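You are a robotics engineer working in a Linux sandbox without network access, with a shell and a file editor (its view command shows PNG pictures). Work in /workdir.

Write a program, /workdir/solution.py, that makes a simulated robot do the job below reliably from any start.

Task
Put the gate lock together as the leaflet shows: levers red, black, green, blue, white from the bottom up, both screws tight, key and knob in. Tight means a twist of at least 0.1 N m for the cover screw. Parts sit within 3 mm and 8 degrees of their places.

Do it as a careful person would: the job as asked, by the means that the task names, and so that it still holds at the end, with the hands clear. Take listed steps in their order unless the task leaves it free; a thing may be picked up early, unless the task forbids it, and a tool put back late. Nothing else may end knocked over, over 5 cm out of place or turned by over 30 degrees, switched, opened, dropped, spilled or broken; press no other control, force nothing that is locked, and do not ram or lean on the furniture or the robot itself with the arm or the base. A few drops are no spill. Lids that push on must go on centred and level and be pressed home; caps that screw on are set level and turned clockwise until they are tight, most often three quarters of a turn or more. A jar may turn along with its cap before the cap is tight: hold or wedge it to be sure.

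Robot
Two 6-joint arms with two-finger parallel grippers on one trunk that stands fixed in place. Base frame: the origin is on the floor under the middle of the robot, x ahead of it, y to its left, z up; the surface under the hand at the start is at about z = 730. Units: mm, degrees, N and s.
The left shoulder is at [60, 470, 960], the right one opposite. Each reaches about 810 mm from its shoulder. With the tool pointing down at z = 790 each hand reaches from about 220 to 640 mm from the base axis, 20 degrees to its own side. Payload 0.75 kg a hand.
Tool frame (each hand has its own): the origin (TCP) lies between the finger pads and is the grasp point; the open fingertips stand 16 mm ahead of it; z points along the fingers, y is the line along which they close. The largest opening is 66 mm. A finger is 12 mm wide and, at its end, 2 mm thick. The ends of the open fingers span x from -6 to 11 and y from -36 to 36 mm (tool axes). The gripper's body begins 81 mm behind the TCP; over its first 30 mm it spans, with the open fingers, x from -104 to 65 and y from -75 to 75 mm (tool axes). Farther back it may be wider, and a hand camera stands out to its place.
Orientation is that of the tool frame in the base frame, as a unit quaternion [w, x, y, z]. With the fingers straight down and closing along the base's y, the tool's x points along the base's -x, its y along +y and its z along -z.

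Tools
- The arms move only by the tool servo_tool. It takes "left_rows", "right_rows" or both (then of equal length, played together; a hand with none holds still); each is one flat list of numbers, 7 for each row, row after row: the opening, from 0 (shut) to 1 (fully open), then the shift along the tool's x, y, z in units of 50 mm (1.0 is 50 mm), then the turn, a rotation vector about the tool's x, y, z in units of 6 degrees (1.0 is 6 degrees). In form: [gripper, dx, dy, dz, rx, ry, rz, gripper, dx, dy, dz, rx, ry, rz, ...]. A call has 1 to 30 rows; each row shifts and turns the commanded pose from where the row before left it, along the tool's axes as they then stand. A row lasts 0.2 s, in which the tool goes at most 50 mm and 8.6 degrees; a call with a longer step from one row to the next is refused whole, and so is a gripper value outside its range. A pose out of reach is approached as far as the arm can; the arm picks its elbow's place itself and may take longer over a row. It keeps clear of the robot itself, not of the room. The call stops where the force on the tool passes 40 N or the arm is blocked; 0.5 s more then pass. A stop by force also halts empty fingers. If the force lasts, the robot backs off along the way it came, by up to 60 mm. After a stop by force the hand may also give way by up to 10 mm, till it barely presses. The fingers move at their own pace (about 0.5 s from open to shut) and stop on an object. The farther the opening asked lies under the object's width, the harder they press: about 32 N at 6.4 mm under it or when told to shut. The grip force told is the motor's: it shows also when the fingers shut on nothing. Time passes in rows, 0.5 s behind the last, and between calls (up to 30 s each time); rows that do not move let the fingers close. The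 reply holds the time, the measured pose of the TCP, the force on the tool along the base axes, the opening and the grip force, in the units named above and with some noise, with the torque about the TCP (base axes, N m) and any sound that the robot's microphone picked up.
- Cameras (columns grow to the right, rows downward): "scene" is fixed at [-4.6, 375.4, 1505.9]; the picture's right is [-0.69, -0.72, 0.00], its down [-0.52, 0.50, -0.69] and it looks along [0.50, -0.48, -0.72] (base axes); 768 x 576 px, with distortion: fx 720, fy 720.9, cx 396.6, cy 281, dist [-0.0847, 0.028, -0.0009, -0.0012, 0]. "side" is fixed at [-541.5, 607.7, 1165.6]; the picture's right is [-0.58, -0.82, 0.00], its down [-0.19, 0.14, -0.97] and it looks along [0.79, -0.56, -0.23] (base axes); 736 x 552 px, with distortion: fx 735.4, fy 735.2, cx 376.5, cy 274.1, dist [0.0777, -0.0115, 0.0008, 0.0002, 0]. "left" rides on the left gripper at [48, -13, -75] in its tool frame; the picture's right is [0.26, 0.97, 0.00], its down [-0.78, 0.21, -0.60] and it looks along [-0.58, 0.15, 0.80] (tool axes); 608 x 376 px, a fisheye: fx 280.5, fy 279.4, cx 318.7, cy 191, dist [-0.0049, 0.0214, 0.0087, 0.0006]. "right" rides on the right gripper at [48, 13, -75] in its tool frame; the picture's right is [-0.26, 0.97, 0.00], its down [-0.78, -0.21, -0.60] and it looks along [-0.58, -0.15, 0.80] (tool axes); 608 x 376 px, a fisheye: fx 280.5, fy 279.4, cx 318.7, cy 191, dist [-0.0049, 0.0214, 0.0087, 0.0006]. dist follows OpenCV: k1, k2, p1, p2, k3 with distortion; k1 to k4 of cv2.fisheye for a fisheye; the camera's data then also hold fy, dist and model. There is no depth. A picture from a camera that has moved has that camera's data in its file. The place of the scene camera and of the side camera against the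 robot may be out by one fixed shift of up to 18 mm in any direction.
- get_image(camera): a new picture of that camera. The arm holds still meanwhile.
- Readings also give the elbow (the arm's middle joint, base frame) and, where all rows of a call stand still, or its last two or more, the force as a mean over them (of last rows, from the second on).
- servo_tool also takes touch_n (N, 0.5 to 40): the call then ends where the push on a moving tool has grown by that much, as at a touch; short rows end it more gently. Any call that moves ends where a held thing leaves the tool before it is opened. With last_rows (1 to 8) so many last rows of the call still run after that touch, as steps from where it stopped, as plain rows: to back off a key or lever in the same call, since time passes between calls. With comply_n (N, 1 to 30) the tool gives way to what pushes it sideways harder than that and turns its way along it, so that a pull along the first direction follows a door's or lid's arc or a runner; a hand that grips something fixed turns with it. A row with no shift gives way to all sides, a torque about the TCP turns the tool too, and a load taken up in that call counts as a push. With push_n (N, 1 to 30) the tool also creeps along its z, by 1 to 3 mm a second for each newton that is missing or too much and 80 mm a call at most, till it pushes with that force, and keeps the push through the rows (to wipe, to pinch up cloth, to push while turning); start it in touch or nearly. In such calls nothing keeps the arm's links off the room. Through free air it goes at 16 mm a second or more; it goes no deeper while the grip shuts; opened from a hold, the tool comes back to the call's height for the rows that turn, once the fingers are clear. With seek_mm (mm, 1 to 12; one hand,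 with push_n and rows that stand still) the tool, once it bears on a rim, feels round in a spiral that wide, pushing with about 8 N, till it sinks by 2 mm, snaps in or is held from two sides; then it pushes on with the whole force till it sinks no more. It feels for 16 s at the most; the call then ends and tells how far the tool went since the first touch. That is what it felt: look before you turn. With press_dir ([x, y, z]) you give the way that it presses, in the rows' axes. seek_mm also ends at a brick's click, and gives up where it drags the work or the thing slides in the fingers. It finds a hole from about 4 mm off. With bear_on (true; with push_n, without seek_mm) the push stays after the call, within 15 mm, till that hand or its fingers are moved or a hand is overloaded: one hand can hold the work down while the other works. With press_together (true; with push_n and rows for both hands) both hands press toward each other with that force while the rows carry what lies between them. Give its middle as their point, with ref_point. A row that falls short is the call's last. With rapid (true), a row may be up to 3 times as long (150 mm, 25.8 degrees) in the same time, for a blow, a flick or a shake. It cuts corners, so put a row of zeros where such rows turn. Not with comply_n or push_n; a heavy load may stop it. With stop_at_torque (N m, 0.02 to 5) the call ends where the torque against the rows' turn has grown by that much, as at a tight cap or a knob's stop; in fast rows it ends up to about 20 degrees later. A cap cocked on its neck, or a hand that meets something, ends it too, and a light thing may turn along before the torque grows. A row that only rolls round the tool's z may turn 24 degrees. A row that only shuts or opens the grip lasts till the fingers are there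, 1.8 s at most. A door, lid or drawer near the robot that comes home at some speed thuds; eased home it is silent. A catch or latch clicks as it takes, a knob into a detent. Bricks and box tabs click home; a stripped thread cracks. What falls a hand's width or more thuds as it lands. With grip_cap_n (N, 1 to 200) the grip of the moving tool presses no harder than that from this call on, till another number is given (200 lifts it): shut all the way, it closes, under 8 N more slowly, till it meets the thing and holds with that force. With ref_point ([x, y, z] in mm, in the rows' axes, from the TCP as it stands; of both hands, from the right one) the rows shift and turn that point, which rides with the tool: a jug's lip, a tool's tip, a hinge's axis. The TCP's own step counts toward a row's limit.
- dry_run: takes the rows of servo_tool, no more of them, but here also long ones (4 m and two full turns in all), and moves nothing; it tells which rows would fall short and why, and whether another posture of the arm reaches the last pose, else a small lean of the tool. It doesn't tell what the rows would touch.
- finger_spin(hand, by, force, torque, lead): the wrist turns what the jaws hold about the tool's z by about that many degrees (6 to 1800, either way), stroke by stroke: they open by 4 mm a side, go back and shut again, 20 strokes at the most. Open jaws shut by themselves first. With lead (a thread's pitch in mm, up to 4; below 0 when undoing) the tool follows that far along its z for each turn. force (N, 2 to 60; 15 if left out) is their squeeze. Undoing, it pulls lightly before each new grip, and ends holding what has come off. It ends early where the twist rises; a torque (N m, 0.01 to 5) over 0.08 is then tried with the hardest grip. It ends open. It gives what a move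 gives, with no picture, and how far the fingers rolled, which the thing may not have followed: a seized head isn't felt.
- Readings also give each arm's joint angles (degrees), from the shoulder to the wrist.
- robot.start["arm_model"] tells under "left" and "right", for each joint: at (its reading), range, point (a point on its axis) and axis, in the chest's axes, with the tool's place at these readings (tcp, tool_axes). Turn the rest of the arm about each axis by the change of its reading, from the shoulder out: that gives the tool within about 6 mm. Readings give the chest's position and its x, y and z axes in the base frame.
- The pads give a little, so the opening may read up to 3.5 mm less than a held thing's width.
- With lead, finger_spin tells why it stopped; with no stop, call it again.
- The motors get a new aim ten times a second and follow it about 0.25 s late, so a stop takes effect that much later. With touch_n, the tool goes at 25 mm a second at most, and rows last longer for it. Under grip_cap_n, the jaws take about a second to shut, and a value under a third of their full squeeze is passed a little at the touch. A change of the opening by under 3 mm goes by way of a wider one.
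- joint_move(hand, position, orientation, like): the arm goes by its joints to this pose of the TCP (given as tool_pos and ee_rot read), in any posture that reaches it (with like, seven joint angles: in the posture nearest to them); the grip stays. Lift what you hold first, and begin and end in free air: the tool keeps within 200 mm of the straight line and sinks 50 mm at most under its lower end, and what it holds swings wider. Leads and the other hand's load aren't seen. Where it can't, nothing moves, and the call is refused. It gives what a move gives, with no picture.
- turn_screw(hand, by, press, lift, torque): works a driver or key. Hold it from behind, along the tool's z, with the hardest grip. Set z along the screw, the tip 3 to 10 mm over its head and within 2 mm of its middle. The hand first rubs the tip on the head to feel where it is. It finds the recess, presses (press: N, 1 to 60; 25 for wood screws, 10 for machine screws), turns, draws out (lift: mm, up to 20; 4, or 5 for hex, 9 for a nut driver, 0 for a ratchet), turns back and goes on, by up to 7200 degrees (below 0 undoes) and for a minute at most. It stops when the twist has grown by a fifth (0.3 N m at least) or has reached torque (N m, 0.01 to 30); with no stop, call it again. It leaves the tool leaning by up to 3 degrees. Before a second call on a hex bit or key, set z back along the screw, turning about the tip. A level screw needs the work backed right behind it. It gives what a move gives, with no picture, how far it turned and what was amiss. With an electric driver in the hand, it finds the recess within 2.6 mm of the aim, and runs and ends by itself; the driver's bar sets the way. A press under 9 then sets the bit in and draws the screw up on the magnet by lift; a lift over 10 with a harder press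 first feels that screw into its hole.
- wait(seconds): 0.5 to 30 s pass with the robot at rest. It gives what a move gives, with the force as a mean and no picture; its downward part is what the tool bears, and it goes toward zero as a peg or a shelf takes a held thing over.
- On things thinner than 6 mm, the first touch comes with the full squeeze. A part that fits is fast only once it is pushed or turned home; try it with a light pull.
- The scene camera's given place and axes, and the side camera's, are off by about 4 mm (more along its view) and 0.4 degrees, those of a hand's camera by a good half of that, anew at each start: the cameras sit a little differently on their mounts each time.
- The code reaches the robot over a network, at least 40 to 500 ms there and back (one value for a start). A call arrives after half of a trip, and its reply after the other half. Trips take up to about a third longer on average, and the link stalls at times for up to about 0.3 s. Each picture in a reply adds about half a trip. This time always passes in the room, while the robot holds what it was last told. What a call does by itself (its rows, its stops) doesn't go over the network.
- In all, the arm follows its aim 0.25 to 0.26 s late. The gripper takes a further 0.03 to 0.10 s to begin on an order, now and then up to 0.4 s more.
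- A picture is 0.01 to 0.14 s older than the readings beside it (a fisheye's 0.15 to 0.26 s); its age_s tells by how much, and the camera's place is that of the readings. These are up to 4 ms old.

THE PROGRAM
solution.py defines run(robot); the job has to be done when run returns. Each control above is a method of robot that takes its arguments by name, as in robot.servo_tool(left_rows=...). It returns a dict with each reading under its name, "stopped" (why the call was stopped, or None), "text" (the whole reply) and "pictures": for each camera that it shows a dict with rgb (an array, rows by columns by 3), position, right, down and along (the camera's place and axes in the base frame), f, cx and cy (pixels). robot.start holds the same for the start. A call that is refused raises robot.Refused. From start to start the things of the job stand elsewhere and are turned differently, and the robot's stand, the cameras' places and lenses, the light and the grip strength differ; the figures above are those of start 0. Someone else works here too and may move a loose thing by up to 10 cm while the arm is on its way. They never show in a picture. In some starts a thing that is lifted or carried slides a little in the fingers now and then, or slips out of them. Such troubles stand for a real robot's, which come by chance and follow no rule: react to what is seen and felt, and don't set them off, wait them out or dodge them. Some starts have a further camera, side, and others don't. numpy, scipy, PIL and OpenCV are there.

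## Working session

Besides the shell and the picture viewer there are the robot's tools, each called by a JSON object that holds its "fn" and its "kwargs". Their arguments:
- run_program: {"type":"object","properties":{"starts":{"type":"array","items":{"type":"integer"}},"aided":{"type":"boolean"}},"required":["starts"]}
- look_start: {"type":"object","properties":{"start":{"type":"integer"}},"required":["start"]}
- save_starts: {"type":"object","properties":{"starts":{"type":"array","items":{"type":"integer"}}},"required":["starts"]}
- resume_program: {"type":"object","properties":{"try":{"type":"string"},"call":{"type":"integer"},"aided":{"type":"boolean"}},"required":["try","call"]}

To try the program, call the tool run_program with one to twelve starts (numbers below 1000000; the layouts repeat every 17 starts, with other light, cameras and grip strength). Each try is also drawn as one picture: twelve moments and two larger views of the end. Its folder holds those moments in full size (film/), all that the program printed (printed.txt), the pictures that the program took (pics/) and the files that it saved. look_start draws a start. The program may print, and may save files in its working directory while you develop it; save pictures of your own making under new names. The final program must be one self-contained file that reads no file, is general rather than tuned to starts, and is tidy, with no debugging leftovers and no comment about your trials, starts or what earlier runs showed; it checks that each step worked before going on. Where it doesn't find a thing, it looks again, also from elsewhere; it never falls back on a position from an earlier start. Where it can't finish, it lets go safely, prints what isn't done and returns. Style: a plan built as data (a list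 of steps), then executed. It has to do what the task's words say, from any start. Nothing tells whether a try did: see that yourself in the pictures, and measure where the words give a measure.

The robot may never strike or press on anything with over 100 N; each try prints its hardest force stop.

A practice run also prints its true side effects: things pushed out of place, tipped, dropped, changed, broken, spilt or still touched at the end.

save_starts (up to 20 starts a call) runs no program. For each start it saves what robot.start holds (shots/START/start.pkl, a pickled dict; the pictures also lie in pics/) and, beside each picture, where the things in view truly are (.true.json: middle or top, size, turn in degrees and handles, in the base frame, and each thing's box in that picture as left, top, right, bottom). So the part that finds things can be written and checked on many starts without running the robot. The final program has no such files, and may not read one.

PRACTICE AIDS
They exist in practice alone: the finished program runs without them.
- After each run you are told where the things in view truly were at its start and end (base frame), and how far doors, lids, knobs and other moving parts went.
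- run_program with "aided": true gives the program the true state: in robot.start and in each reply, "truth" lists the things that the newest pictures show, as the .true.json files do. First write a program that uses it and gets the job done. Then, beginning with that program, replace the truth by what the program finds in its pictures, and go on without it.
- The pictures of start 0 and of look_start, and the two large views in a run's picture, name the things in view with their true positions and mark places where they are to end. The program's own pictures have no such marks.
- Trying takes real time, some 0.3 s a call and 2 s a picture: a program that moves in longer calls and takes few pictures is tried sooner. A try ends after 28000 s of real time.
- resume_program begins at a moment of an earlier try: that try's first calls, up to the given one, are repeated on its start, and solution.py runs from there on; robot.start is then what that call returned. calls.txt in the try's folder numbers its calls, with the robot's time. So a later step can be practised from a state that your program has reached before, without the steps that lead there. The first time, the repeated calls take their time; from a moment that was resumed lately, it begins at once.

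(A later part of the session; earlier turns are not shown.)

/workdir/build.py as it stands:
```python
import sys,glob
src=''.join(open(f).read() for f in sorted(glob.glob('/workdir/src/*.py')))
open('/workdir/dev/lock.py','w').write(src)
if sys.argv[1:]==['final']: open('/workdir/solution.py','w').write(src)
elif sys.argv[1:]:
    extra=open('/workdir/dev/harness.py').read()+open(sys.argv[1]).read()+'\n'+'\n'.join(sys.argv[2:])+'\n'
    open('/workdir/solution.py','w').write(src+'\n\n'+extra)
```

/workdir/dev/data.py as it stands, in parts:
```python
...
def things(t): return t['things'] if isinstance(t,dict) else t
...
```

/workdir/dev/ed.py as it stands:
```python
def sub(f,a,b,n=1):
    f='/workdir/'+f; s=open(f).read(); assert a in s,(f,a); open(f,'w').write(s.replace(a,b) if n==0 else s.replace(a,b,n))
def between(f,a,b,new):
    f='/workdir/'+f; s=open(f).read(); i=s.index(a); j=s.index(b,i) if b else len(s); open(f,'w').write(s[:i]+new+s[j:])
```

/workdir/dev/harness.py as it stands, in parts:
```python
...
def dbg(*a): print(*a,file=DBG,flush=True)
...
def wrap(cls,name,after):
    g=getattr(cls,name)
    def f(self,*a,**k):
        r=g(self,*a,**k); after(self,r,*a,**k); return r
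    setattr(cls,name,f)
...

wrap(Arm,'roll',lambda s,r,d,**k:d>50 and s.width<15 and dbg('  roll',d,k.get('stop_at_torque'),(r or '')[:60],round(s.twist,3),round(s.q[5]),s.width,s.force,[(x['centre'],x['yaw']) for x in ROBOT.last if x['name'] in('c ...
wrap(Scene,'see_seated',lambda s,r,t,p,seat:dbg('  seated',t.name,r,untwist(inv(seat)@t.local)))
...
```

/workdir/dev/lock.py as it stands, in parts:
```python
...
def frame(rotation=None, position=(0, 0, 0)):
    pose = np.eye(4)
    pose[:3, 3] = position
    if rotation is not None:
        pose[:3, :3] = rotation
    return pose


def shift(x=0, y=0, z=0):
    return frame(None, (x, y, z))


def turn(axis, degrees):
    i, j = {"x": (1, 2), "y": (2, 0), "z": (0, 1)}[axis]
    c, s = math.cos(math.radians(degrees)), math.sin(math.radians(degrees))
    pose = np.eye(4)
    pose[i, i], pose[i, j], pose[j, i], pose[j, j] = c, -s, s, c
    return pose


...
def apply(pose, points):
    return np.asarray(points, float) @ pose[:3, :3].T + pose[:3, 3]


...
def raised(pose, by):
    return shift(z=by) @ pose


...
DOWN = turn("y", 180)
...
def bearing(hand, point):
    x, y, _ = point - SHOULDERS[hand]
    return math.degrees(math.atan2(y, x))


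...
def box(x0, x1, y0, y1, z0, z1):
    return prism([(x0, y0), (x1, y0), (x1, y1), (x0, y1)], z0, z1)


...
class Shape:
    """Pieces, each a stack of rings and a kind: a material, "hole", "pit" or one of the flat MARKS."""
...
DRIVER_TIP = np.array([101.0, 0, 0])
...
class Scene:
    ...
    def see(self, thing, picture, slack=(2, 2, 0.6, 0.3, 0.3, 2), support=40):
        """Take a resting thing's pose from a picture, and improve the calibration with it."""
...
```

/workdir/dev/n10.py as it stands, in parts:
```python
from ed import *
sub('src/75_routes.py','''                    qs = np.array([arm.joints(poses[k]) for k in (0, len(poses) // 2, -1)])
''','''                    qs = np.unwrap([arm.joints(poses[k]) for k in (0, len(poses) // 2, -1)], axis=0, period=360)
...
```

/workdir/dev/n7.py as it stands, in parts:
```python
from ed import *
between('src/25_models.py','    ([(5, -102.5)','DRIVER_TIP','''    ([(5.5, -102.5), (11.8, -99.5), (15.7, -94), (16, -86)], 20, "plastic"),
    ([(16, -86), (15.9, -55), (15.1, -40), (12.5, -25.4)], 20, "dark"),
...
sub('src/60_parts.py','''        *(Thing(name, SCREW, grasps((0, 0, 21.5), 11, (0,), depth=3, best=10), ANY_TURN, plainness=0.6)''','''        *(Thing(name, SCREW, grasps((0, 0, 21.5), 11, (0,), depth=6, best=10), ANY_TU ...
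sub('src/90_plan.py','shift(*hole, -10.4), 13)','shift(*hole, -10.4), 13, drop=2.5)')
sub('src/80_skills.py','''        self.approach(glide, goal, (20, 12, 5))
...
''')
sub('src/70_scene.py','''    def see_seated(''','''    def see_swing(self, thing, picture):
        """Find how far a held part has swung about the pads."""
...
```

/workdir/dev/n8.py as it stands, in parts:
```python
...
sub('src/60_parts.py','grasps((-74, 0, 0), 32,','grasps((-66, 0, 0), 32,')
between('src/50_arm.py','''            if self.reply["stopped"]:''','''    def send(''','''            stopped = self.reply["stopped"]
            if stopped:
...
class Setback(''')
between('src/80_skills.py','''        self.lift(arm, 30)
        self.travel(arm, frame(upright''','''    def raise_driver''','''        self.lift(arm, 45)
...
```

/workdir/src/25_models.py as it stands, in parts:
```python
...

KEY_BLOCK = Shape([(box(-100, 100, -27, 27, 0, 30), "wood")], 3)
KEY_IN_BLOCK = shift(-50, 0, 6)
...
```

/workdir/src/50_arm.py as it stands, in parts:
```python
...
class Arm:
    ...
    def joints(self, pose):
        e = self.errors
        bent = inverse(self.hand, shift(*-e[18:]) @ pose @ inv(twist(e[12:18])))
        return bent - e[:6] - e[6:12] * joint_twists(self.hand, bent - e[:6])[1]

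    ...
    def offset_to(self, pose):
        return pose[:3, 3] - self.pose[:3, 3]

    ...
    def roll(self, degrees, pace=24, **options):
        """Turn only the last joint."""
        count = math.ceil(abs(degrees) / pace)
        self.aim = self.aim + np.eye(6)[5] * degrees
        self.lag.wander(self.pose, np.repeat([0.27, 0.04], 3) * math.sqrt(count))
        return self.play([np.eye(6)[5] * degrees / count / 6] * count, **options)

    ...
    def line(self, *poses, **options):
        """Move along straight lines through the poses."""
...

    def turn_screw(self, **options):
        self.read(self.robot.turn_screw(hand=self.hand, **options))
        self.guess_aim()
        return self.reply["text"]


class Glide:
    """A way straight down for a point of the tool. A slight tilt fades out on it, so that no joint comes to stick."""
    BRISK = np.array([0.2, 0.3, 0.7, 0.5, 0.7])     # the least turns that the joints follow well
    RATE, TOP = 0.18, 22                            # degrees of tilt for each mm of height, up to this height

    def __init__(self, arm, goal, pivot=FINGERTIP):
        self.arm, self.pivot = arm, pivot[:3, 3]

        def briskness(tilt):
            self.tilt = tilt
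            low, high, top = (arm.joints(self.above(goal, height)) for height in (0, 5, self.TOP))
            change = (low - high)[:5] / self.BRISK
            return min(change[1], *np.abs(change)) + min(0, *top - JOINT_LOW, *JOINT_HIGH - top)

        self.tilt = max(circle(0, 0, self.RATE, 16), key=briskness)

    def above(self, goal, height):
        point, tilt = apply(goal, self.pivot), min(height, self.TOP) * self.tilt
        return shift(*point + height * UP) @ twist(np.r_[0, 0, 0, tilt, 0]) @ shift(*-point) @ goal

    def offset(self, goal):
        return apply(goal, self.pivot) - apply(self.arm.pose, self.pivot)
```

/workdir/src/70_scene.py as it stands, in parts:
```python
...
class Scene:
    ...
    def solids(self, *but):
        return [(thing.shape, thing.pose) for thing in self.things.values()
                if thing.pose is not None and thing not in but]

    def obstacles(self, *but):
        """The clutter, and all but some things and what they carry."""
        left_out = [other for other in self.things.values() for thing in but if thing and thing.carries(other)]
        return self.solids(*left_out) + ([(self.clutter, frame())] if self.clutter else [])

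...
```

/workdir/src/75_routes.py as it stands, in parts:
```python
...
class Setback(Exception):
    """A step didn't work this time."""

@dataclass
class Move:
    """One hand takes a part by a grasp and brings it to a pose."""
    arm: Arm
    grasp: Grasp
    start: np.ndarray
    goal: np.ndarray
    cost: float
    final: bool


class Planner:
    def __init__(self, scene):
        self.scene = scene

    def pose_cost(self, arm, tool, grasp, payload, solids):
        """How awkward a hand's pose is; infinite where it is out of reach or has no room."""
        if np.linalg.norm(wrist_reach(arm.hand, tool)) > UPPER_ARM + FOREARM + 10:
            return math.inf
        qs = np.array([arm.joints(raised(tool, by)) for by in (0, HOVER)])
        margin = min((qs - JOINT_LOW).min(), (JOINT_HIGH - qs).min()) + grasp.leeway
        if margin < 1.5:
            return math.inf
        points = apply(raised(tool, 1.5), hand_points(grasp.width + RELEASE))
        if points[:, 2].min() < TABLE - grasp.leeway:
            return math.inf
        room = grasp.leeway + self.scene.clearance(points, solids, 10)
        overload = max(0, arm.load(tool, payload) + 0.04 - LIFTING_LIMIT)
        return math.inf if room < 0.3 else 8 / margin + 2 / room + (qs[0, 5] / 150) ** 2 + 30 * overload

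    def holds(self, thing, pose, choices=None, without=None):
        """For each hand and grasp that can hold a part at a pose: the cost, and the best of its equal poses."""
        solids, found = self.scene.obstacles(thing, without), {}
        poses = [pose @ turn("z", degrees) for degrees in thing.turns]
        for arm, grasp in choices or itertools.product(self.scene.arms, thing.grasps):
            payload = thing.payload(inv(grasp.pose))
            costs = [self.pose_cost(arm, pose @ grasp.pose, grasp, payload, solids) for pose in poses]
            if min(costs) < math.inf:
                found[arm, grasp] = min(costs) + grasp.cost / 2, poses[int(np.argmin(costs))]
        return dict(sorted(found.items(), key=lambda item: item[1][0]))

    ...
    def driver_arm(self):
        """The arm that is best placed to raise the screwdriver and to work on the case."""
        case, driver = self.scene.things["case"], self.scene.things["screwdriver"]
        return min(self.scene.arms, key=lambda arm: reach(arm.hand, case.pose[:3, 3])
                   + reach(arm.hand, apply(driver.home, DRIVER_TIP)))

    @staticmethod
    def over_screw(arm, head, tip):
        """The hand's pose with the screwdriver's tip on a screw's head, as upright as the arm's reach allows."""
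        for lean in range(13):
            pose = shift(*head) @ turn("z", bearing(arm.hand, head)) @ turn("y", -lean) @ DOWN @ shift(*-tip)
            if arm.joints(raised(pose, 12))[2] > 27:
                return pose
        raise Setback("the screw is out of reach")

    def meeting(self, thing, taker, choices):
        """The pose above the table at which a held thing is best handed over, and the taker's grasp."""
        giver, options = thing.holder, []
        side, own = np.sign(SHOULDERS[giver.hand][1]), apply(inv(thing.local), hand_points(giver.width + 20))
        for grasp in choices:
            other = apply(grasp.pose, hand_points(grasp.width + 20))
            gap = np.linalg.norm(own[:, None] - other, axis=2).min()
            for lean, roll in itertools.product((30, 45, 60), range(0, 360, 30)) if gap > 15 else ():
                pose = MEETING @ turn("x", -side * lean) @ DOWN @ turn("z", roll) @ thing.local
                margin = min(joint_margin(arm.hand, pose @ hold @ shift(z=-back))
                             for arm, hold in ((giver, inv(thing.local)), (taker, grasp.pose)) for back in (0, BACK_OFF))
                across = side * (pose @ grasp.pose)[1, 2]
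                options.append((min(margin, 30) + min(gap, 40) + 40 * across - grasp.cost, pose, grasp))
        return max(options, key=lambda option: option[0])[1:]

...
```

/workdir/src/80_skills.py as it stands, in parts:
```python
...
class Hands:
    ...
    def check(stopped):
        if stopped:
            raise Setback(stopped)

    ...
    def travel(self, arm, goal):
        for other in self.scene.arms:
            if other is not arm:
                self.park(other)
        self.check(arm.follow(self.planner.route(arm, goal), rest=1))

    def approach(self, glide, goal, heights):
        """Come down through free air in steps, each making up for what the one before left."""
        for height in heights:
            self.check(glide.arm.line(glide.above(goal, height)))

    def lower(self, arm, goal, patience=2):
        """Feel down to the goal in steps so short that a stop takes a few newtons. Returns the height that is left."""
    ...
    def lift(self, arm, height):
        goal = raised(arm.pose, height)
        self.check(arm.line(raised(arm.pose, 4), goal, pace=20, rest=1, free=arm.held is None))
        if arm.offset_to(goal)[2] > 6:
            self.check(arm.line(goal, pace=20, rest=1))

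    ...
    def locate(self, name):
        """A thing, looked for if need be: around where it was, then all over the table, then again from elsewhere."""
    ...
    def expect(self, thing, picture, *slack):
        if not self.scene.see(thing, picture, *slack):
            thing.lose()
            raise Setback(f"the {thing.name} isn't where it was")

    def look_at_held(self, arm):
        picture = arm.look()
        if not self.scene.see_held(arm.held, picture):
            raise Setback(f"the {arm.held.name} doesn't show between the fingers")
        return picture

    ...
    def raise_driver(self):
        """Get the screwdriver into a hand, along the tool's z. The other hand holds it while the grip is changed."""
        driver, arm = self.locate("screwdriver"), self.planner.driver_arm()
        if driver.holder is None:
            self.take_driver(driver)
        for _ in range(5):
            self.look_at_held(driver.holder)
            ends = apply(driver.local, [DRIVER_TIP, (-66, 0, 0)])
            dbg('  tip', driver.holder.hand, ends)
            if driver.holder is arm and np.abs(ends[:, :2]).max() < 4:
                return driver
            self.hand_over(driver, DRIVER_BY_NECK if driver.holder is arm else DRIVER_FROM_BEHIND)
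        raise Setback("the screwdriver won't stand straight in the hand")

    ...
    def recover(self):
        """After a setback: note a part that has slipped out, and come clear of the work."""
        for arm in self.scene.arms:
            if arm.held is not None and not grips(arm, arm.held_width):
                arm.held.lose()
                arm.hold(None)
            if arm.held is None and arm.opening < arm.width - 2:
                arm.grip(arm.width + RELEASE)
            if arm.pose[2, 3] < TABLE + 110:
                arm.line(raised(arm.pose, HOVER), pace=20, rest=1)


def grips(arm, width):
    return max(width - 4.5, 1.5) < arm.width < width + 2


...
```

View /workdir/m1.png

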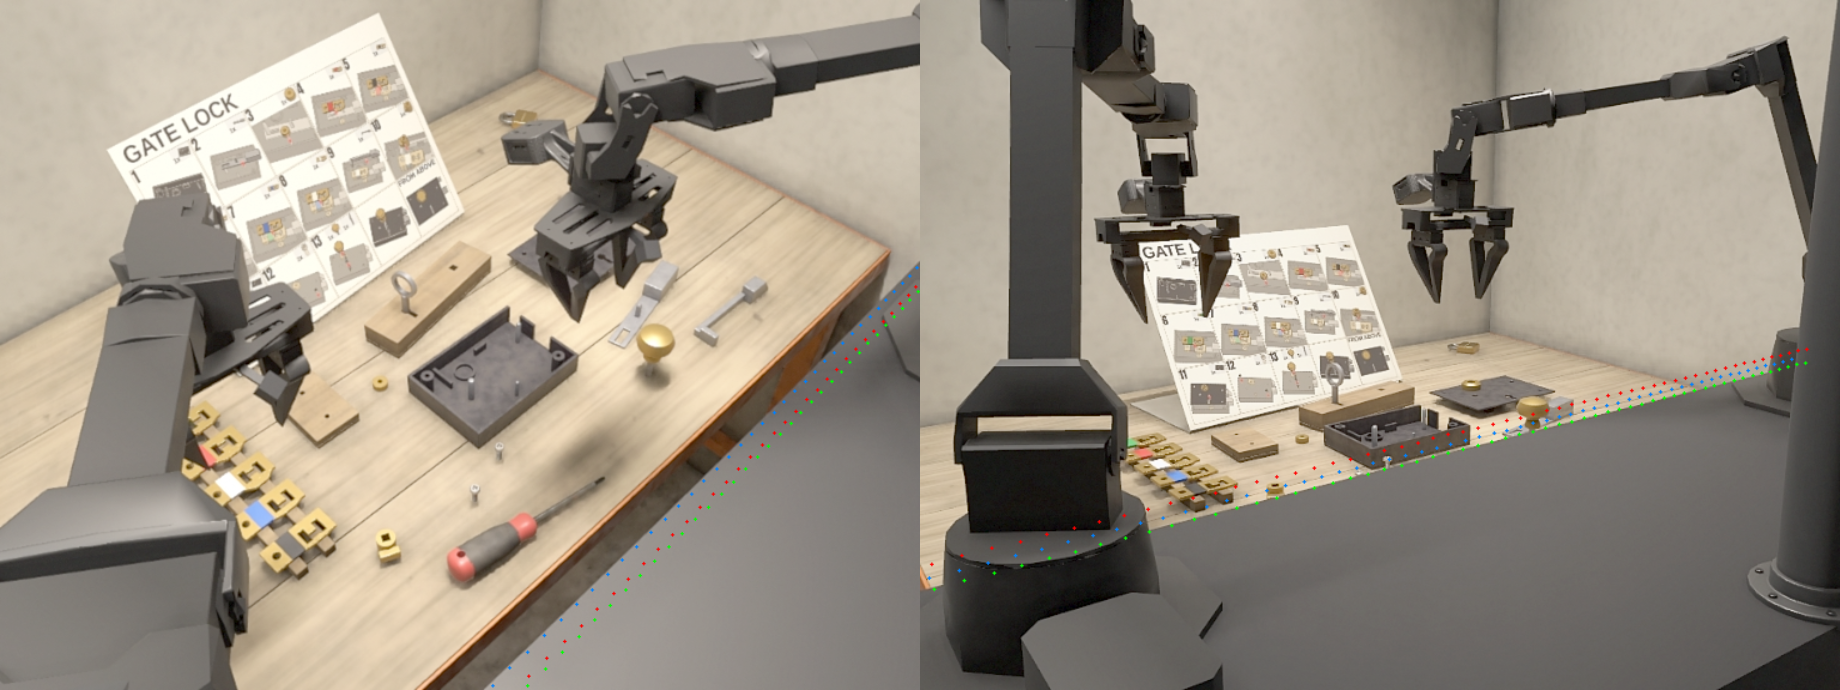

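```bash
cd /workdir/dev; cat > e1.py <<'EOF'
from ed import *
sub('src/25_models.py','''KEY_BLOCK = ''','''TRUNK = Shape([(box(-100, 183, -650, 650, 600, 836), "dark")], 200)
KEY_BLOCK = ''')
sub('src/70_scene.py','''        """The clutter, and all but some things and what they carry."""''','''        """The robot's trunk, the clutter, and all but some things and what they carry."""''')
sub('src/70_scene.py','''return self.solids(*left_out) + ([(self.clutter, frame())] if self.clutter else [])''','''return self.solids(*left_out) + [(shape, frame()) for shape in (TRUNK, self.clutter) if shape]''')
sub('src/80_skills.py','''if arm.held is not None and not grips(arm, arm.held_width):''','''if arm.held is not None and arm.width < max(arm.held_width / 3, 1.5):''')
EOF
python3 e1.py; cd ..; python3 build.py dev/x0.py "STEPS=[14,15,16,17,18]" "LIMIT=20" "ATTEMPTS=1" "RESUME='/workdir/runs/047_start69/ck14.pkl'"
```

```text
(no output)
```

{"fn": "resume_program", "kwargs": {"try": "047_start69", "call": 132, "aided": true}}

```text
start 69: the program ran to its end; ended at 590 s after 188 calls; force stops 0; side effects: none; picture: runs/053_start69/film.png
truly, at the start (base frame, mm): lock case middle [408.0, -64.0, 748.0], turned -86.0 degrees; dead bolt middle [362.0, -250.0, 742.0], turned 89.0 degrees; brass ward ring middle [570.0, 152.0, 734.0], turned 164.0 degrees; red-marked lock lever middle [447.0, 190.0, 746.0], turned -90.0 degrees; black-marked lock lever middle [293.0, 190.0, 746.0], turned -90.0 degrees; green-marked lock lever middle [500.0, 190.0, 746.0], turned -90.0 degrees; blue-marked lock lever middle [344.0, 190.0, 746.0], turned -90.0 degrees; white-marked lock lever middle [394.0, 190.0, 746.0], turned -90.0 degrees; bevelled latch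 middle [276.0, -320.0, 742.0], turned 64.0 degrees; brass follower middle [427.0, 281.0, 743.0], turned 91.0 degrees; lock cover plate middle [517.0, -306.0, 751.0], turned -88.0 degrees; gate key middle [527.0, -33.0, 779.0], turned -92.0 degrees; brass door knob middle [556.0, -79.0, 767.0], turned 178.0 degrees; cover screw middle [269.0, 35.0, 742.0], turned -116.0 degrees; cover screw middle [254.0, 125.0, 742.0], turned -74.0 degrees; lever rest middle [395.0, 190.0, 737.0], turned -90.0 degrees
truly, at the end (base frame, mm): lock case middle [356.0, -83.0, 748.0], turned -87.0 degrees; dead bolt middle [362.0, -250.0, 742.0], turned 89.0 degrees; brass ward ring middle [570.0, 152.0, 734.0], turned 164.0 degrees; red-marked lock lever middle [447.0, 190.0, 746.0], turned -90.0 degrees; black-marked lock lever middle [293.0, 190.0, 746.0], turned -90.0 degrees; green-marked lock lever middle [500.0, 190.0, 746.0], turned -90.0 degrees; blue-marked lock lever middle [344.0, 190.0, 746.0], turned -90.0 degrees; white-marked lock lever middle [394.0, 190.0, 746.0], turned -90.0 degrees; bevelled latch middle [276.0, -320.0, 742.0], turned 64.0 degrees; brass follower middle [387.0, -60.0, 747.0], turned -90.0 degrees; lock cover plate middle [356.0, -83.0, 767.0], turned -88.0 degrees; gate key middle [320.0, -87.0, 783.0], turned -88.0 degrees; brass door knob middle [388.0, -63.0, 778.0], turned -180.0 degrees; cover screw middle [316.0, -151.0, 761.0], turned -123.0 degrees; cover screw middle [396.0, -13.0, 761.0], turned -171.0 degrees; lever rest middle [395.0, 190.0, 737.0], turned -90.0 degrees
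end 319 585.0
cpu 21 MB 135
```

```bash
cd /workdir; cat runs/053_start69/dbg.txt | cut -c1-420 | head -190
```

```text
STEP 14 tighten the first screw call 132 t 228.4 wall 1
   #0 c134 DRIVER 0.62/441 [-0.48 -0.24  0.23 -0.01 -0.42  0.1 ]
   #1 c134 DRIVER 0.62/442 [-0.53 -0.24  0.27 -0.01 -0.46  0.1 ]
  approach 20 [-0.41  1.32  1.58] [ 0.29  0.23 -0.17]
  approach 5 [0.92 0.55 0.47] [-0.1   0.13  0.27]
  lower [-1.58  1.01  0.82] [-2.  -2.2  3.7]
  reach [-1.58  1.01  0.82]
  grip right 0 -> 32.5 28.4
  MOVED cross screwdriver [250.0, -108.0, 745.0] [250.0, -108.0, 790.0] -95.0 -95.0
   #2 c142 DRIVER 0.49/323 [ 1.52  0.15 -0.89 -0.06  0.06 -0.25]
   #3 c142 DRIVER 0.52/344 [ 1.97  0.17 -1.45  0.53  0.17 -0.5 ]
  tip right [[-142.02    0.88   84.78]
 [   5.36    0.14    6.23]]
  MOVED cross screwdriver [250.0, -108.0, 790.0] [439.0, 15.0, 910.0] -95.0 13.0
   #4 c144 DRIVER 0.48/320 [ 1.61  0.23 -0.93  0.01  0.17 -0.29]
   #5 c144 DRIVER 0.51/335 [ 2.05  0.25 -1.48  0.56  0.29 -0.51]
  meet [48.31 29.42 75.64 24.81 54.33 37.7 ] [-25.27  38.33  82.18 -73.96  75.1   -9.9 ] [ -11.06    2.46   -0.    -20.53 -116.4   116.4 ]
   #6 c146 DRIVER 0.50/347 [ 1.35 -2.83 -0.54  0.   -0.99  0.43]
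   #7 c146 DRIVER 0.55/382 [ 1.09 -5.39 -0.85 -0.   -1.04  0.54]
  near 35 [ -2.41   0.93 -34.85   0.17  -0.25  -0.09]
   #8 c148 DRIVER 0.50/362 [ 0.18 -0.24  0.25  0.   -0.22  1.22]
   #9 c148 DRIVER 0.51/367 [ 0.11 -0.71  0.21  0.   -0.25  1.54]
  near 8 [-0.45 -0.04 -8.54 -0.11  0.23  0.03]
   #10 c150 DRIVER 0.47/340 [ 0.25  1.87  0.21  0.   -0.11 -0.07]
   #11 c150 DRIVER 0.48/348 [ 0.25  2.12  0.24  0.   -0.12  0.01]
  near 0 [-1.33  0.06 -1.2  -0.23 -0.17 -0.17]
  grip left 0 -> 22.7 29.0
  grip right 52.5 -> 52.6 0.1
   #12 c155 DRIVER 0.47/305 [0.65 0.52 0.44 0.57 0.09 0.25]
   #13 c155 DRIVER 0.48/312 [0.75 0.39 0.92 1.41 0.87 0.46]
  tip left [[-104.16    0.56  -34.12]
 [  53.15    0.68   21.92]]
  MOVED cross screwdriver [439.0, 15.0, 912.0] [383.0, 6.0, 934.0] 13.0 117.0
   #14 c158 DRIVER 0.58/381 [ 0.61  0.57  0.4   0.61 -0.01  0.25]
   #15 c158 DRIVER 0.58/383 [0.61 0.46 0.59 1.41 0.2  0.51]
  meet [ -46.59   26.29   88.14  -47.28   39.68 -135.95] [21.01 39.   71.11 68.7  91.1  -1.  ] [-68.   0.   0.   0.  90.   0.]
   #16 c160 DRIVER 0.49/175 [-3.17  1.1  -0.71  0.    0.79 -1.3 ]
   #17 c160 DRIVER 0.53/191 [-4.44  0.72 -1.07 -0.    0.8  -1.72]
  near 35 [ -2.48   0.59 -35.33  -0.16  -0.31  -0.07]
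   #18 c162 DRIVER 0.50/213 [-0.24  0.53 -0.3  -0.    0.27 -0.12]
   #19 c162 DRIVER 0.51/215 [-0.27  0.52 -0.31 -0.    0.28 -0.13]
  near 8 [ 0.27 -0.91 -7.59  0.19 -0.16 -0.24]
   #20 c164 DRIVER 0.47/242 [ 0.46  0.1  -0.1   0.01 -0.1   0.03]
   #21 c164 DRIVER 0.48/246 [ 1.86  0.48  1.18  0.01 -1.97  0.54]
  near 0 [ 0.29 -2.55 -0.51  0.13  0.38  0.2 ]
  grip right 0 -> 32.5 29.0
  grip left 42.7 -> 42.7 0.2
   #22 c169 DRIVER 0.48/286 [-0.33  0.42  1.03 -2.23 -1.3  -0.19]
   #23 c169 DRIVER 0.48/286 [-0.4   0.39  1.13 -2.28 -1.34 -0.72]
  tip right [[ -3.28   6.42 170.27]
 [  0.82  -0.1    3.45]]
  MOVED cross screwdriver [383.0, 7.0, 934.0] [389.0, 61.0, 909.0] 116.0 85.0
   #24 c172 DRIVER 0.50/292 [-0.07  0.52  0.81 -2.03 -1.54 -0.26]
   #25 c172 DRIVER 0.52/310 [-0.13  0.48  0.95 -2.12 -1.49 -1.08]
  meet [ 41.85  25.75  97.1   81.71  40.7  -17.35] [-33.98  12.25 105.53 -55.09  47.72 -88.  ] [ -11.06    2.46   -0.    -20.53 -116.4   116.4 ]
   #26 c174 DRIVER 0.49/335 [ 2.51 -1.32  0.85  0.    0.37  1.09]
   #27 c174 DRIVER 0.51/350 [ 2.57 -2.69  0.77  0.    0.23  2.3 ]
  near 35 [  2.43  -0.13 -31.8    0.12   0.04  -0.49]
   #28 c176 DRIVER 0.53/381 [ 0.18  0.75  0.03  0.   -0.14  0.53]
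   #29 c176 DRIVER 0.53/383 [ 0.27  0.79  0.04  0.   -0.2   1.01]
  near 8 [ 0.33 -0.4  -7.37 -0.15  0.3   0.01]
   #30 c178 DRIVER 0.51/362 [ 0.03  1.2   0.04  0.   -0.15  0.15]
   #31 c178 DRIVER 0.51/363 [-0.05  0.98 -0.01  0.   -0.07 -0.32]
  near 0 [-0.71  0.15 -0.8   0.05 -0.1   0.1 ]
  grip left 0 -> 22.5 28.8
  grip right 52.4 -> 52.2 0.1
   #32 c183 DRIVER 0.50/321 [ 0.85  0.48  0.06  0.45 -0.52  0.31]
   #33 c183 DRIVER 0.49/318 [ 0.92  0.38  0.26  1.26 -0.19  0.56]
  tip left [[-104.44    0.29  -36.04]
 [  52.16    0.69   21.95]]
  MOVED cross screwdriver [390.0, 60.0, 910.0] [383.0, 8.0, 934.0] 84.0 117.0
   #34 c186 DRIVER 0.59/380 [ 0.67  0.59  0.61  0.58 -0.36  0.41]
   #35 c186 DRIVER 0.59/386 [ 0.66  0.47  0.8   1.39 -0.15  0.67]
  meet [ -46.4    26.26   88.05  -46.9    40.19 -135.95] [21.28 38.75 71.97 69.72 90.1  -1.8 ] [-68.   0.   0.   0.  90.   0.]
   #36 c188 DRIVER 0.48/172 [-3.23  0.43 -0.28 -0.    0.69 -1.86]
   #37 c188 DRIVER 0.54/191 [-5.63  0.27 -0.88  0.    0.8  -2.09]
  near 35 [ -0.61   1.71 -34.64  -0.11  -0.37  -0.07]
   #38 c190 DRIVER 0.50/222 [-0.77 -0.1  -0.17  0.    0.11 -0.17]
   #39 c190 DRIVER 0.50/216 [-0.9  -0.09 -0.22  0.    0.08 -0.19]
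  near 8 [ 0.57 -1.38 -7.58  0.27  0.14 -0.21]
   #40 c192 DRIVER 0.48/244 [ 0.5  -0.11 -0.16  0.   -0.07  0.36]
   #41 c192 DRIVER 0.48/245 [ 0.49 -0.1  -0.19  0.   -0.04  0.36]
  near 0 [ 0.29 -0.24 -0.17  0.36  0.05  0.02]
  grip right 0 -> 31.7 29.0
  grip left 42.4 -> 42.4 0.2
   #42 c197 DRIVER 0.48/288 [-0.27  0.27  1.21 -0.95 -0.9  -0.15]
   #43 c197 DRIVER 0.49/297 [-0.31  0.23  1.33 -0.97 -0.94 -0.57]
  tip right [[ -3.08   2.81 169.47]
 [ -0.29   0.03   2.51]]
  MOVED cross screwdriver [382.0, 8.0, 932.0] [398.0, -18.0, 902.0] 116.0 83.0
   #44 c200 DRIVER 0.52/314 [-0.14  0.26  1.13 -0.84 -0.94 -0.09]
   #45 c200 DRIVER 0.52/314 [-0.24  0.23  1.3  -0.87 -0.92 -0.15]
   #46 c200 COVER 0.81/429 [ 0.54  0.35 -0.17  0.06 -0.09 -0.19]
   #47 c200 COVER 0.82/430 [ 0.56  0.35 -0.17  0.06 -0.09 -0.19]
  approach 15 [ 0.09 -2.2  -0.15] [-0.25  0.22  0.17]
  MOVED cross screwdriver [398.0, -18.0, 902.0] [399.0, -19.0, 887.0] 83.0 82.0
   #48 c203 DRIVER 0.51/307 [-0.14  0.28  1.04 -0.82 -0.98 -0.11]
   #49 c203 DRIVER 0.52/311 [-0.21  0.26  1.22 -0.84 -0.96 -0.17]
   #50 c203 COVER 0.79/456 [-0.2  -0.08 -0.17  0.04 -0.08 -0.08]
   #51 c203 COVER 0.80/460 [-0.21 -0.07 -0.17  0.04 -0.08 -0.08]
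  approach 5 [ 0.07 -0.26 -0.1 ] [-0.15  0.08 -0.02]
  MOVED cross screwdriver [399.0, -19.0, 887.0] [399.0, -14.0, 877.0] 82.0 77.0
   #52 c206 DRIVER 0.49/295 [-0.17  0.24  1.15 -0.8  -1.04 -0.14]
   #53 c206 DRIVER 0.49/297 [-0.24  0.22  1.31 -0.83 -1.05 -0.31]
   #54 c206 COVER 0.81/480 [ 0.04  0.08 -0.19  0.05 -0.08  0.02]
   #55 c206 COVER 0.81/480 [ 0.04  0.07 -0.19  0.05 -0.07  0.01]
  tip [ -3.34   2.39 169.4 ] [ 0.29  0.3  -5.03] 0.916688034313269 [52.48 47.01 38.03  1.58 94.7  -1.42]
  !! turn_screw 207 the bit has found no recess ['turned: 121.0', 'stopped: the bit has found no recess']
  MOVED cross screwdriver [399.0, -14.0, 877.0] [404.0, -19.0, 867.0] 77.0 -179.0
   #56 c208 DRIVER 0.43/288 [ 0.44  0.01  0.34 -0.31  6.38  0.17]
   #57 c208 DRIVER 0.51/334 [ 0.24 -0.04  0.37 -0.49  7.3   0.09]
  tip [ 19.23   1.27 168.03] [ 6.32 12.24  4.1 ] 3.5637092368960164 [50.9  46.98 40.04  3.83 91.35 -9.53] -0.008991735936339527
  TRUE 14 first screw [array([  65.8,  -43.5,   31. , -121. ]), array([ -67.8,   43.6,   31. , -171. ])]
STEP 15 tighten the second screw call 209 t 397.0 wall 215
  MOVED cross screwdriver [404.0, -19.0, 867.0] [405.0, -18.0, 893.0] -179.0 -174.0
   #58 c210 DRIVER 0.54/355 [ 0.05  0.01 -0.26 -0.02 -0.06  0.01]
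   #59 c210 DRIVER 0.54/349 [ 0.1   0.01 -0.4  -0.02 -0.14  0.07]
  tip right [[ 19.11   1.33 167.79]
 [ -1.77  -0.17   2.1 ]]
  MOVED cross screwdriver [405.0, -18.0, 893.0] [380.0, 49.0, 894.0] -174.0 95.0
   #60 c212 DRIVER 0.47/307 [-0.03  0.05  0.16 -0.01  0.06 -0.02]
   #61 c212 DRIVER 0.47/303 [-0.16  0.03  0.49 -0.02  0.16 -0.23]
  meet [44.9  25.65 88.02 49.18 42.19 43.82] [-25.1   36.38  86.36 -68.67  80.15 -87.7 ] [ -11.06    2.46   -0.    -20.53 -116.4   116.4 ]
   #62 c214 DRIVER 0.54/366 [ 0.98 -1.84  0.44  0.01  0.15  0.63]
   #63 c214 DRIVER 0.65/437 [ 0.94 -6.6  -0.25  0.   -0.27  3.47]
  near 35 [ -1.47  -0.36 -36.09   0.04  -0.02  -0.26]
   #64 c216 DRIVER 0.58/415 [ 0.64  0.4  -0.35  0.01 -0.13  0.07]
   #65 c216 DRIVER 0.58/411 [ 0.6   1.32 -0.23  0.01 -0.08 -0.33]
  near 8 [ 0.96  0.82 -8.67  0.17 -0.26  0.15]
   #66 c218 DRIVER 0.53/368 [ 0.61  2.65 -0.03  0.01 -0.08  0.39]
   #67 c218 DRIVER 0.55/379 [ 0.54  3.46  0.12  0.01 -0.03  0.22]
  near 0 [-0.56 -0.97 -0.91  0.28  0.16 -0.11]
  grip left 0 -> 21.3 29.0
  grip right 51.3 -> 51.4 0.0
   #68 c223 DRIVER 0.54/345 [ 1.38  0.65 -0.29  0.34 -0.75  0.9 ]
   #69 c223 DRIVER 0.55/351 [ 2.48  0.53 -1.01  1.25  1.25  1.06]
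  tip left [[-103.46   -0.76  -37.3 ]
 [  52.51    1.36   22.35]]
  MOVED cross screwdriver [382.0, 48.0, 896.0] [382.0, 4.0, 937.0] 94.0 118.0
   #70 c226 DRIVER 0.58/367 [ 1.11  0.63 -0.09  0.32 -1.05  0.94]
   #71 c226 DRIVER 0.59/382 [ 2.31  0.5  -1.04  1.22  0.82  1.12]
  meet [ -46.84   26.38   87.62  -46.69   40.09 -136.79] [20.36 37.12 75.13 70.48 89.61 -3.1 ] [-68.   0.   0.   0.  90.   0.]
   #72 c228 DRIVER 0.38/140 [-1.71  6.17  1.78 -0.    0.23 -3.03]
   #73 c228 DRIVER 0.48/172 [-4.52  3.68  1.01  0.    0.02 -5.18]
  near 35 [  0.65   0.05 -35.05  -0.15   0.02  -0.1 ]
   #74 c230 DRIVER 0.48/221 [-1.38 -0.57 -0.91 -0.01  0.32 -0.54]
   #75 c230 DRIVER 0.47/205 [-3.96 -1.71 -3.11  0.    1.2  -2.01]
  near 8 [ 0.49 -0.95 -6.85  0.16  0.23  0.23]
   #76 c232 DRIVER 0.51/259 [-1.18 -0.88 -1.94  0.    0.33 -1.  ]
   #77 c232 DRIVER 0.52/262 [-1.07 -1.02 -2.11 -0.    0.47 -1.16]
  near 0 [-0.54  0.65 -0.81  0.03 -0.1  -0.26]
  grip right 0 -> 31.1 29.0
  grip left 41.3 -> 41.5 0.0
   #78 c237 DRIVER 0.51/290 [ 0.21  0.2   0.71  0.59 -1.08 -0.07]
   #79 c237 DRIVER 0.51/286 [ 0.13  0.15  0.82  0.61 -1.17 -0.32]
  tip right [[ -1.61  -1.39 170.53]
 [  1.12   0.34   3.56]]
  MOVED cross screwdriver [382.0, 5.0, 939.0] [321.0, -154.0, 899.0] 118.0 93.0
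   #80 c240 DRIVER 0.52/293 [ 0.26  0.21  0.55  0.59 -1.05 -0.03]
   #81 c240 DRIVER 0.48/270 [ 0.38  0.29 -0.56  0.57 -0.93  0.05]
   #82 c240 COVER 0.84/540 [ 0.14  0.11 -0.18 -0.02  0.03  0.1 ]
   #83 c240 COVER 0.84/540 [ 0.14  0.11 -0.18 -0.02  0.03  0.1 ]
  approach 15 [-0.46  0.05  0.48] [0.01 0.07 0.03]
  MOVED cross screwdriver [321.0, -154.0, 899.0] [319.0, -153.0, 886.0] 93.0 85.0
   #84 c243 DRIVER 0.48/278 [ 0.38  0.25 -0.49  0.54 -0.89 -0.01]
   #85 c243 DRIVER 0.52/292 [ 0.27  0.23  0.48  0.62 -1.13  0.22]
   #86 c243 COVER 0.83/529 [ 0.14 -0.11 -0.13 -0.01  0.01  0.11]
   #87 c243 COVER 0.83/529 [ 0.14 -0.11 -0.13 -0.01  0.01  0.11]
  approach 5 [-0.17  1.17 -0.38] [-0.01 -0.12 -0.36]
  MOVED cross screwdriver [319.0, -153.0, 886.0] [318.0, -149.0, 875.0] 85.0 59.0
   #88 c246 DRIVER 0.52/296 [ 0.31  0.21  0.54  0.59 -0.98 -0.02]
   #89 c246 DRIVER 0.52/295 [ 0.29  0.21  0.58  0.59 -0.99  0.05]
   #90 c246 COVER 0.84/529 [-0.17  0.06 -0.07 -0.01  0.02  0.02]
   #91 c246 COVER 0.84/529 [-0.17  0.06 -0.07 -0.01  0.02  0.02]
  tip [ -1.23  -1.37 170.38] [ 0.15 -0.44 -3.18] 0.8896731227264585 [50.26 12.02 96.39  1.77 71.77 -1.95]
  !! turn_screw 247 the bit has left its recess ['turned: 18.0', 'stopped: the bit has left its recess']
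  MOVED cross screwdriver [318.0, -149.0, 875.0] [321.0, -142.0, 863.0] 59.0 47.0
   #92 c248 DRIVER 0.47/310 [ 0.91 -0.2   0.12 -0.78  9.8   0.23]
   #93 c248 DRIVER 0.49/331 [ 1.2   0.02  0.55 -1.15 10.72  0.34]
  tip [ 28.22   1.91 168.24] [-27.07 -12.36  -5.65] 24.680060700221386 [ 55.99  -0.78 120.38 -13.3   38.42  51.36] 0.02174208295688131
  TRUE 15 second screw [array([  65.9,  -42.5,   31. , -123. ]), array([ -67.8,   43.6,   31. , -171. ])]
STEP 16 put the screwdriver back call 249 t 488.7 wall 356
  lower [0.62 1.15 3.73] [-1.2 -3.6 17.1]
  lower [ 0.4   0.35 -0.28] [ 2.   3.5 10.1]
  grip right 42 -> 42.4 0.0
  MOVED cross screwdriver [321.0, -142.0, 863.0] [252.0, -106.0, 745.0] 47.0 -95.0
   #94 c261 DRIVER 0.64/448 [-2.64  2.86  0.26 -0.01 -0.11 -0.58]
   #95 c261 DRIVER 0.64/447 [-2.63  2.86  0.26 -0.01 -0.11 -0.58]
  TRUE 16  
STEP 17 put the key in call 261 t 508.3 wall 373
```

```bash
cd /workdir/dev; cat > e1.py <<'EOF'
from ed import *
between('src/90_plan.py','@dataclass\nclass Tighten:','@dataclass\nclass PutBack','''@dataclass
class Tighten:
    """Drive a screw down, stroke by stroke, till it is tight."""
    part: str
    hole: tuple
    THREAD, STROKE, TIGHT = 2160, 300, 0.2

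    def __str__(self):
        return f"tighten the {self.part}"

    def run(self, hands):
        cover, screw = hands.locate("cover"), hands.scene.things[self.part]
        for _ in range(10):
            nearly = screw.turned > self.THREAD - 1.5 * self.STROKE
            if self.stroke(hands, cover, screw, *((12, 6) if nearly else (24, 4))):
                break
        hands.lift(hands.planner.driver_arm(), 25)

    def stroke(self, hands, cover, screw, pace, press):
        """Set the tip into the recess, press and roll the wrist. Returns whether the twist stopped it."""
        driver = hands.raise_driver()
        arm = driver.holder

        def goal(aside=1):
            head = apply(cover.pose, (*self.hole, 13.6 - 6.5 * min(screw.turned / self.THREAD, 1)))
            return hands.planner.over_screw(arm, head, -self.STROKE / 2) @ shift(
                *-apply(driver.local, DRIVER_TIP) * (aside, aside, 1))

        glide = Glide(arm, goal(), driver.local @ shift(*DRIVER_TIP))
        if np.linalg.norm(glide.offset(goal())) > 25:
            hands.travel(arm, glide.above(goal(), 24))
            hands.expect(cover, hands.look_at_held(arm))
        else:
            hands.scene.see(cover, hands.look_at_held(arm))
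        hands.approach(glide, goal(), (14, 9, 4))
        height = hands.lower(arm, raised(goal(), -8), 1) - 8
        dbg('  touch', round(height, 1), -glide.offset(goal()))
        hands.check(arm.line(raised(goal(0), height - press), free=False))
        before, q = arm.pose[2, 3], arm.q[5]
        stopped = arm.roll(self.STROKE, pace, stop_at_torque=self.TIGHT)
        dbg('  rolled', round(arm.q[5] - q), round(arm.pose[2, 3] - before, 1), arm.twist, arm.force, -arm.offset_to(goal(0)))
        screw.turned += arm.q[5] - q
        hands.check(arm.line(raised(arm.pose, 20)))
        hands.check(arm.roll(-self.STROKE / 2 - arm.q[5]))
        return stopped


''')
between('src/75_routes.py','    def over_screw(arm, head, tip):','    def meeting(','''    def over_screw(arm, head, roll):
        """Axes at a screw's head for the screwdriver in a hand, as upright as the arm's reach allows."""
        for lean in range(13):
            pose = shift(*head) @ turn("z", bearing(arm.hand, head)) @ turn("y", -lean) @ DOWN @ turn("z", roll)
            if arm.joints(raised(pose @ shift(z=-170), 14))[2] > 27:
                return pose
        raise Setback("the screw is out of reach")

''')
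sub('src/80_skills.py','np.abs(ends[:, :2]).max() < 4','np.abs(ends[:, :2]).max() < 7')
between('src/50_arm.py','    def turn_screw(self, **options):','class Glide','\n')
sub('dev/harness.py',"""wrap(Arm,'roll',lambda s,r,d,**k:d>50 and s.width<15 and dbg('  roll',d,k.get('stop_at_torque'),(r or '')[:60],round(s.twist,3),round(s.q[5]),s.width,s.force,[(x['centre'],x['yaw']) for x in ROBOT.last if x['name'] in('cover screw',) and x['centre'][2]>745]))""",
"""wrap(Arm,'roll',lambda s,r,d,*a,**k:d>50 and dbg('  roll',d,(r or '')[:60],round(s.twist,3),round(s.q[5]),s.width,s.force,'before',[(x['centre'],x['yaw']) for x in ROBOT.last if x['name'] in('cover screw',) and x['centre'][2]>745]))""")
EOF
python3 e1.py; cd ..; grep -n "200 \|197 \|196 \|198 " runs/053_start69/calls.txt | head; python3 build.py dev/x0.py "STEPS=[14]" "LIMIT=20" "ATTEMPTS=1" "RESUME='/workdir/runs/047_start69/ck14.pkl'"
```

```text
196:196 339.9 s servo_tool
197:197 340.6 s get_image
198:198 347.4 s servo_tool
200:200 351.3 s get_image
```

{"fn": "resume_program", "kwargs": {"try": "047_start69", "call": 132, "aided": true}}

```text
start 69: the program ran to its end; ended at 559 s after 185 calls; force stops 0; side effects: none; picture: runs/054_start69/film.png
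truly, at the start (base frame, mm): lock case middle [408.0, -64.0, 748.0], turned -86.0 degrees; dead bolt middle [362.0, -250.0, 742.0], turned 89.0 degrees; brass ward ring middle [570.0, 152.0, 734.0], turned 164.0 degrees; red-marked lock lever middle [447.0, 190.0, 746.0], turned -90.0 degrees; black-marked lock lever middle [293.0, 190.0, 746.0], turned -90.0 degrees; green-marked lock lever middle [500.0, 190.0, 746.0], turned -90.0 degrees; blue-marked lock lever middle [344.0, 190.0, 746.0], turned -90.0 degrees; white-marked lock lever middle [394.0, 190.0, 746.0], turned -90.0 degrees; bevelled latch middle [276.0, -320.0, 742.0], turned 64.0 degrees; brass follower middle [427.0, 281.0, 743.0], turned 91.0 degrees; lock cover plate middle [517.0, -306.0, 751.0], turned -88.0 degrees; gate key middle [527.0, -33.0, 779.0], turned -92.0 degrees; brass door knob middle [556.0, -79.0, 767.0], turned 178.0 degrees; cover screw middle [269.0, 35.0, 742.0], turned -116.0 degrees; cover screw middle [254.0, 125.0, 742.0], turned -74.0 degrees; lever rest middle [395.0, 190.0, 737.0], turned -90.0 degrees
truly, at the end (base frame, mm): lock case middle [356.0, -83.0, 748.0], turned -88.0 degrees; dead bolt middle [362.0, -250.0, 742.0], turned 89.0 degrees; brass ward ring middle [570.0, 152.0, 734.0], turned 164.0 degrees; red-marked lock lever middle [447.0, 190.0, 746.0], turned -90.0 degrees; black-marked lock lever middle [293.0, 190.0, 746.0], turned -90.0 degrees; green-marked lock lever middle [500.0, 190.0, 746.0], turned -90.0 degrees; blue-marked lock lever middle [344.0, 190.0, 746.0], turned -90.0 degrees; white-marked lock lever middle [394.0, 190.0, 746.0], turned -90.0 degrees; bevelled latch middle [276.0, -320.0, 742.0], turned 64.0 degrees;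 brass follower middle [387.0, -60.0, 747.0], turned -87.0 degrees; lock cover plate middle [357.0, -83.0, 767.0], turned -88.0 degrees; gate key middle [527.0, -33.0, 779.0], turned -92.0 degrees; brass door knob middle [556.0, -79.0, 767.0], turned 178.0 degrees; cover screw middle [316.0, -151.0, 761.0], turned -122.0 degrees; cover screw middle [397.0, -13.0, 760.0], turned -7.0 degrees; lever rest middle [395.0, 190.0, 737.0], turned -90.0 degrees
end 304 530.7
cpu 16 MB 134
```

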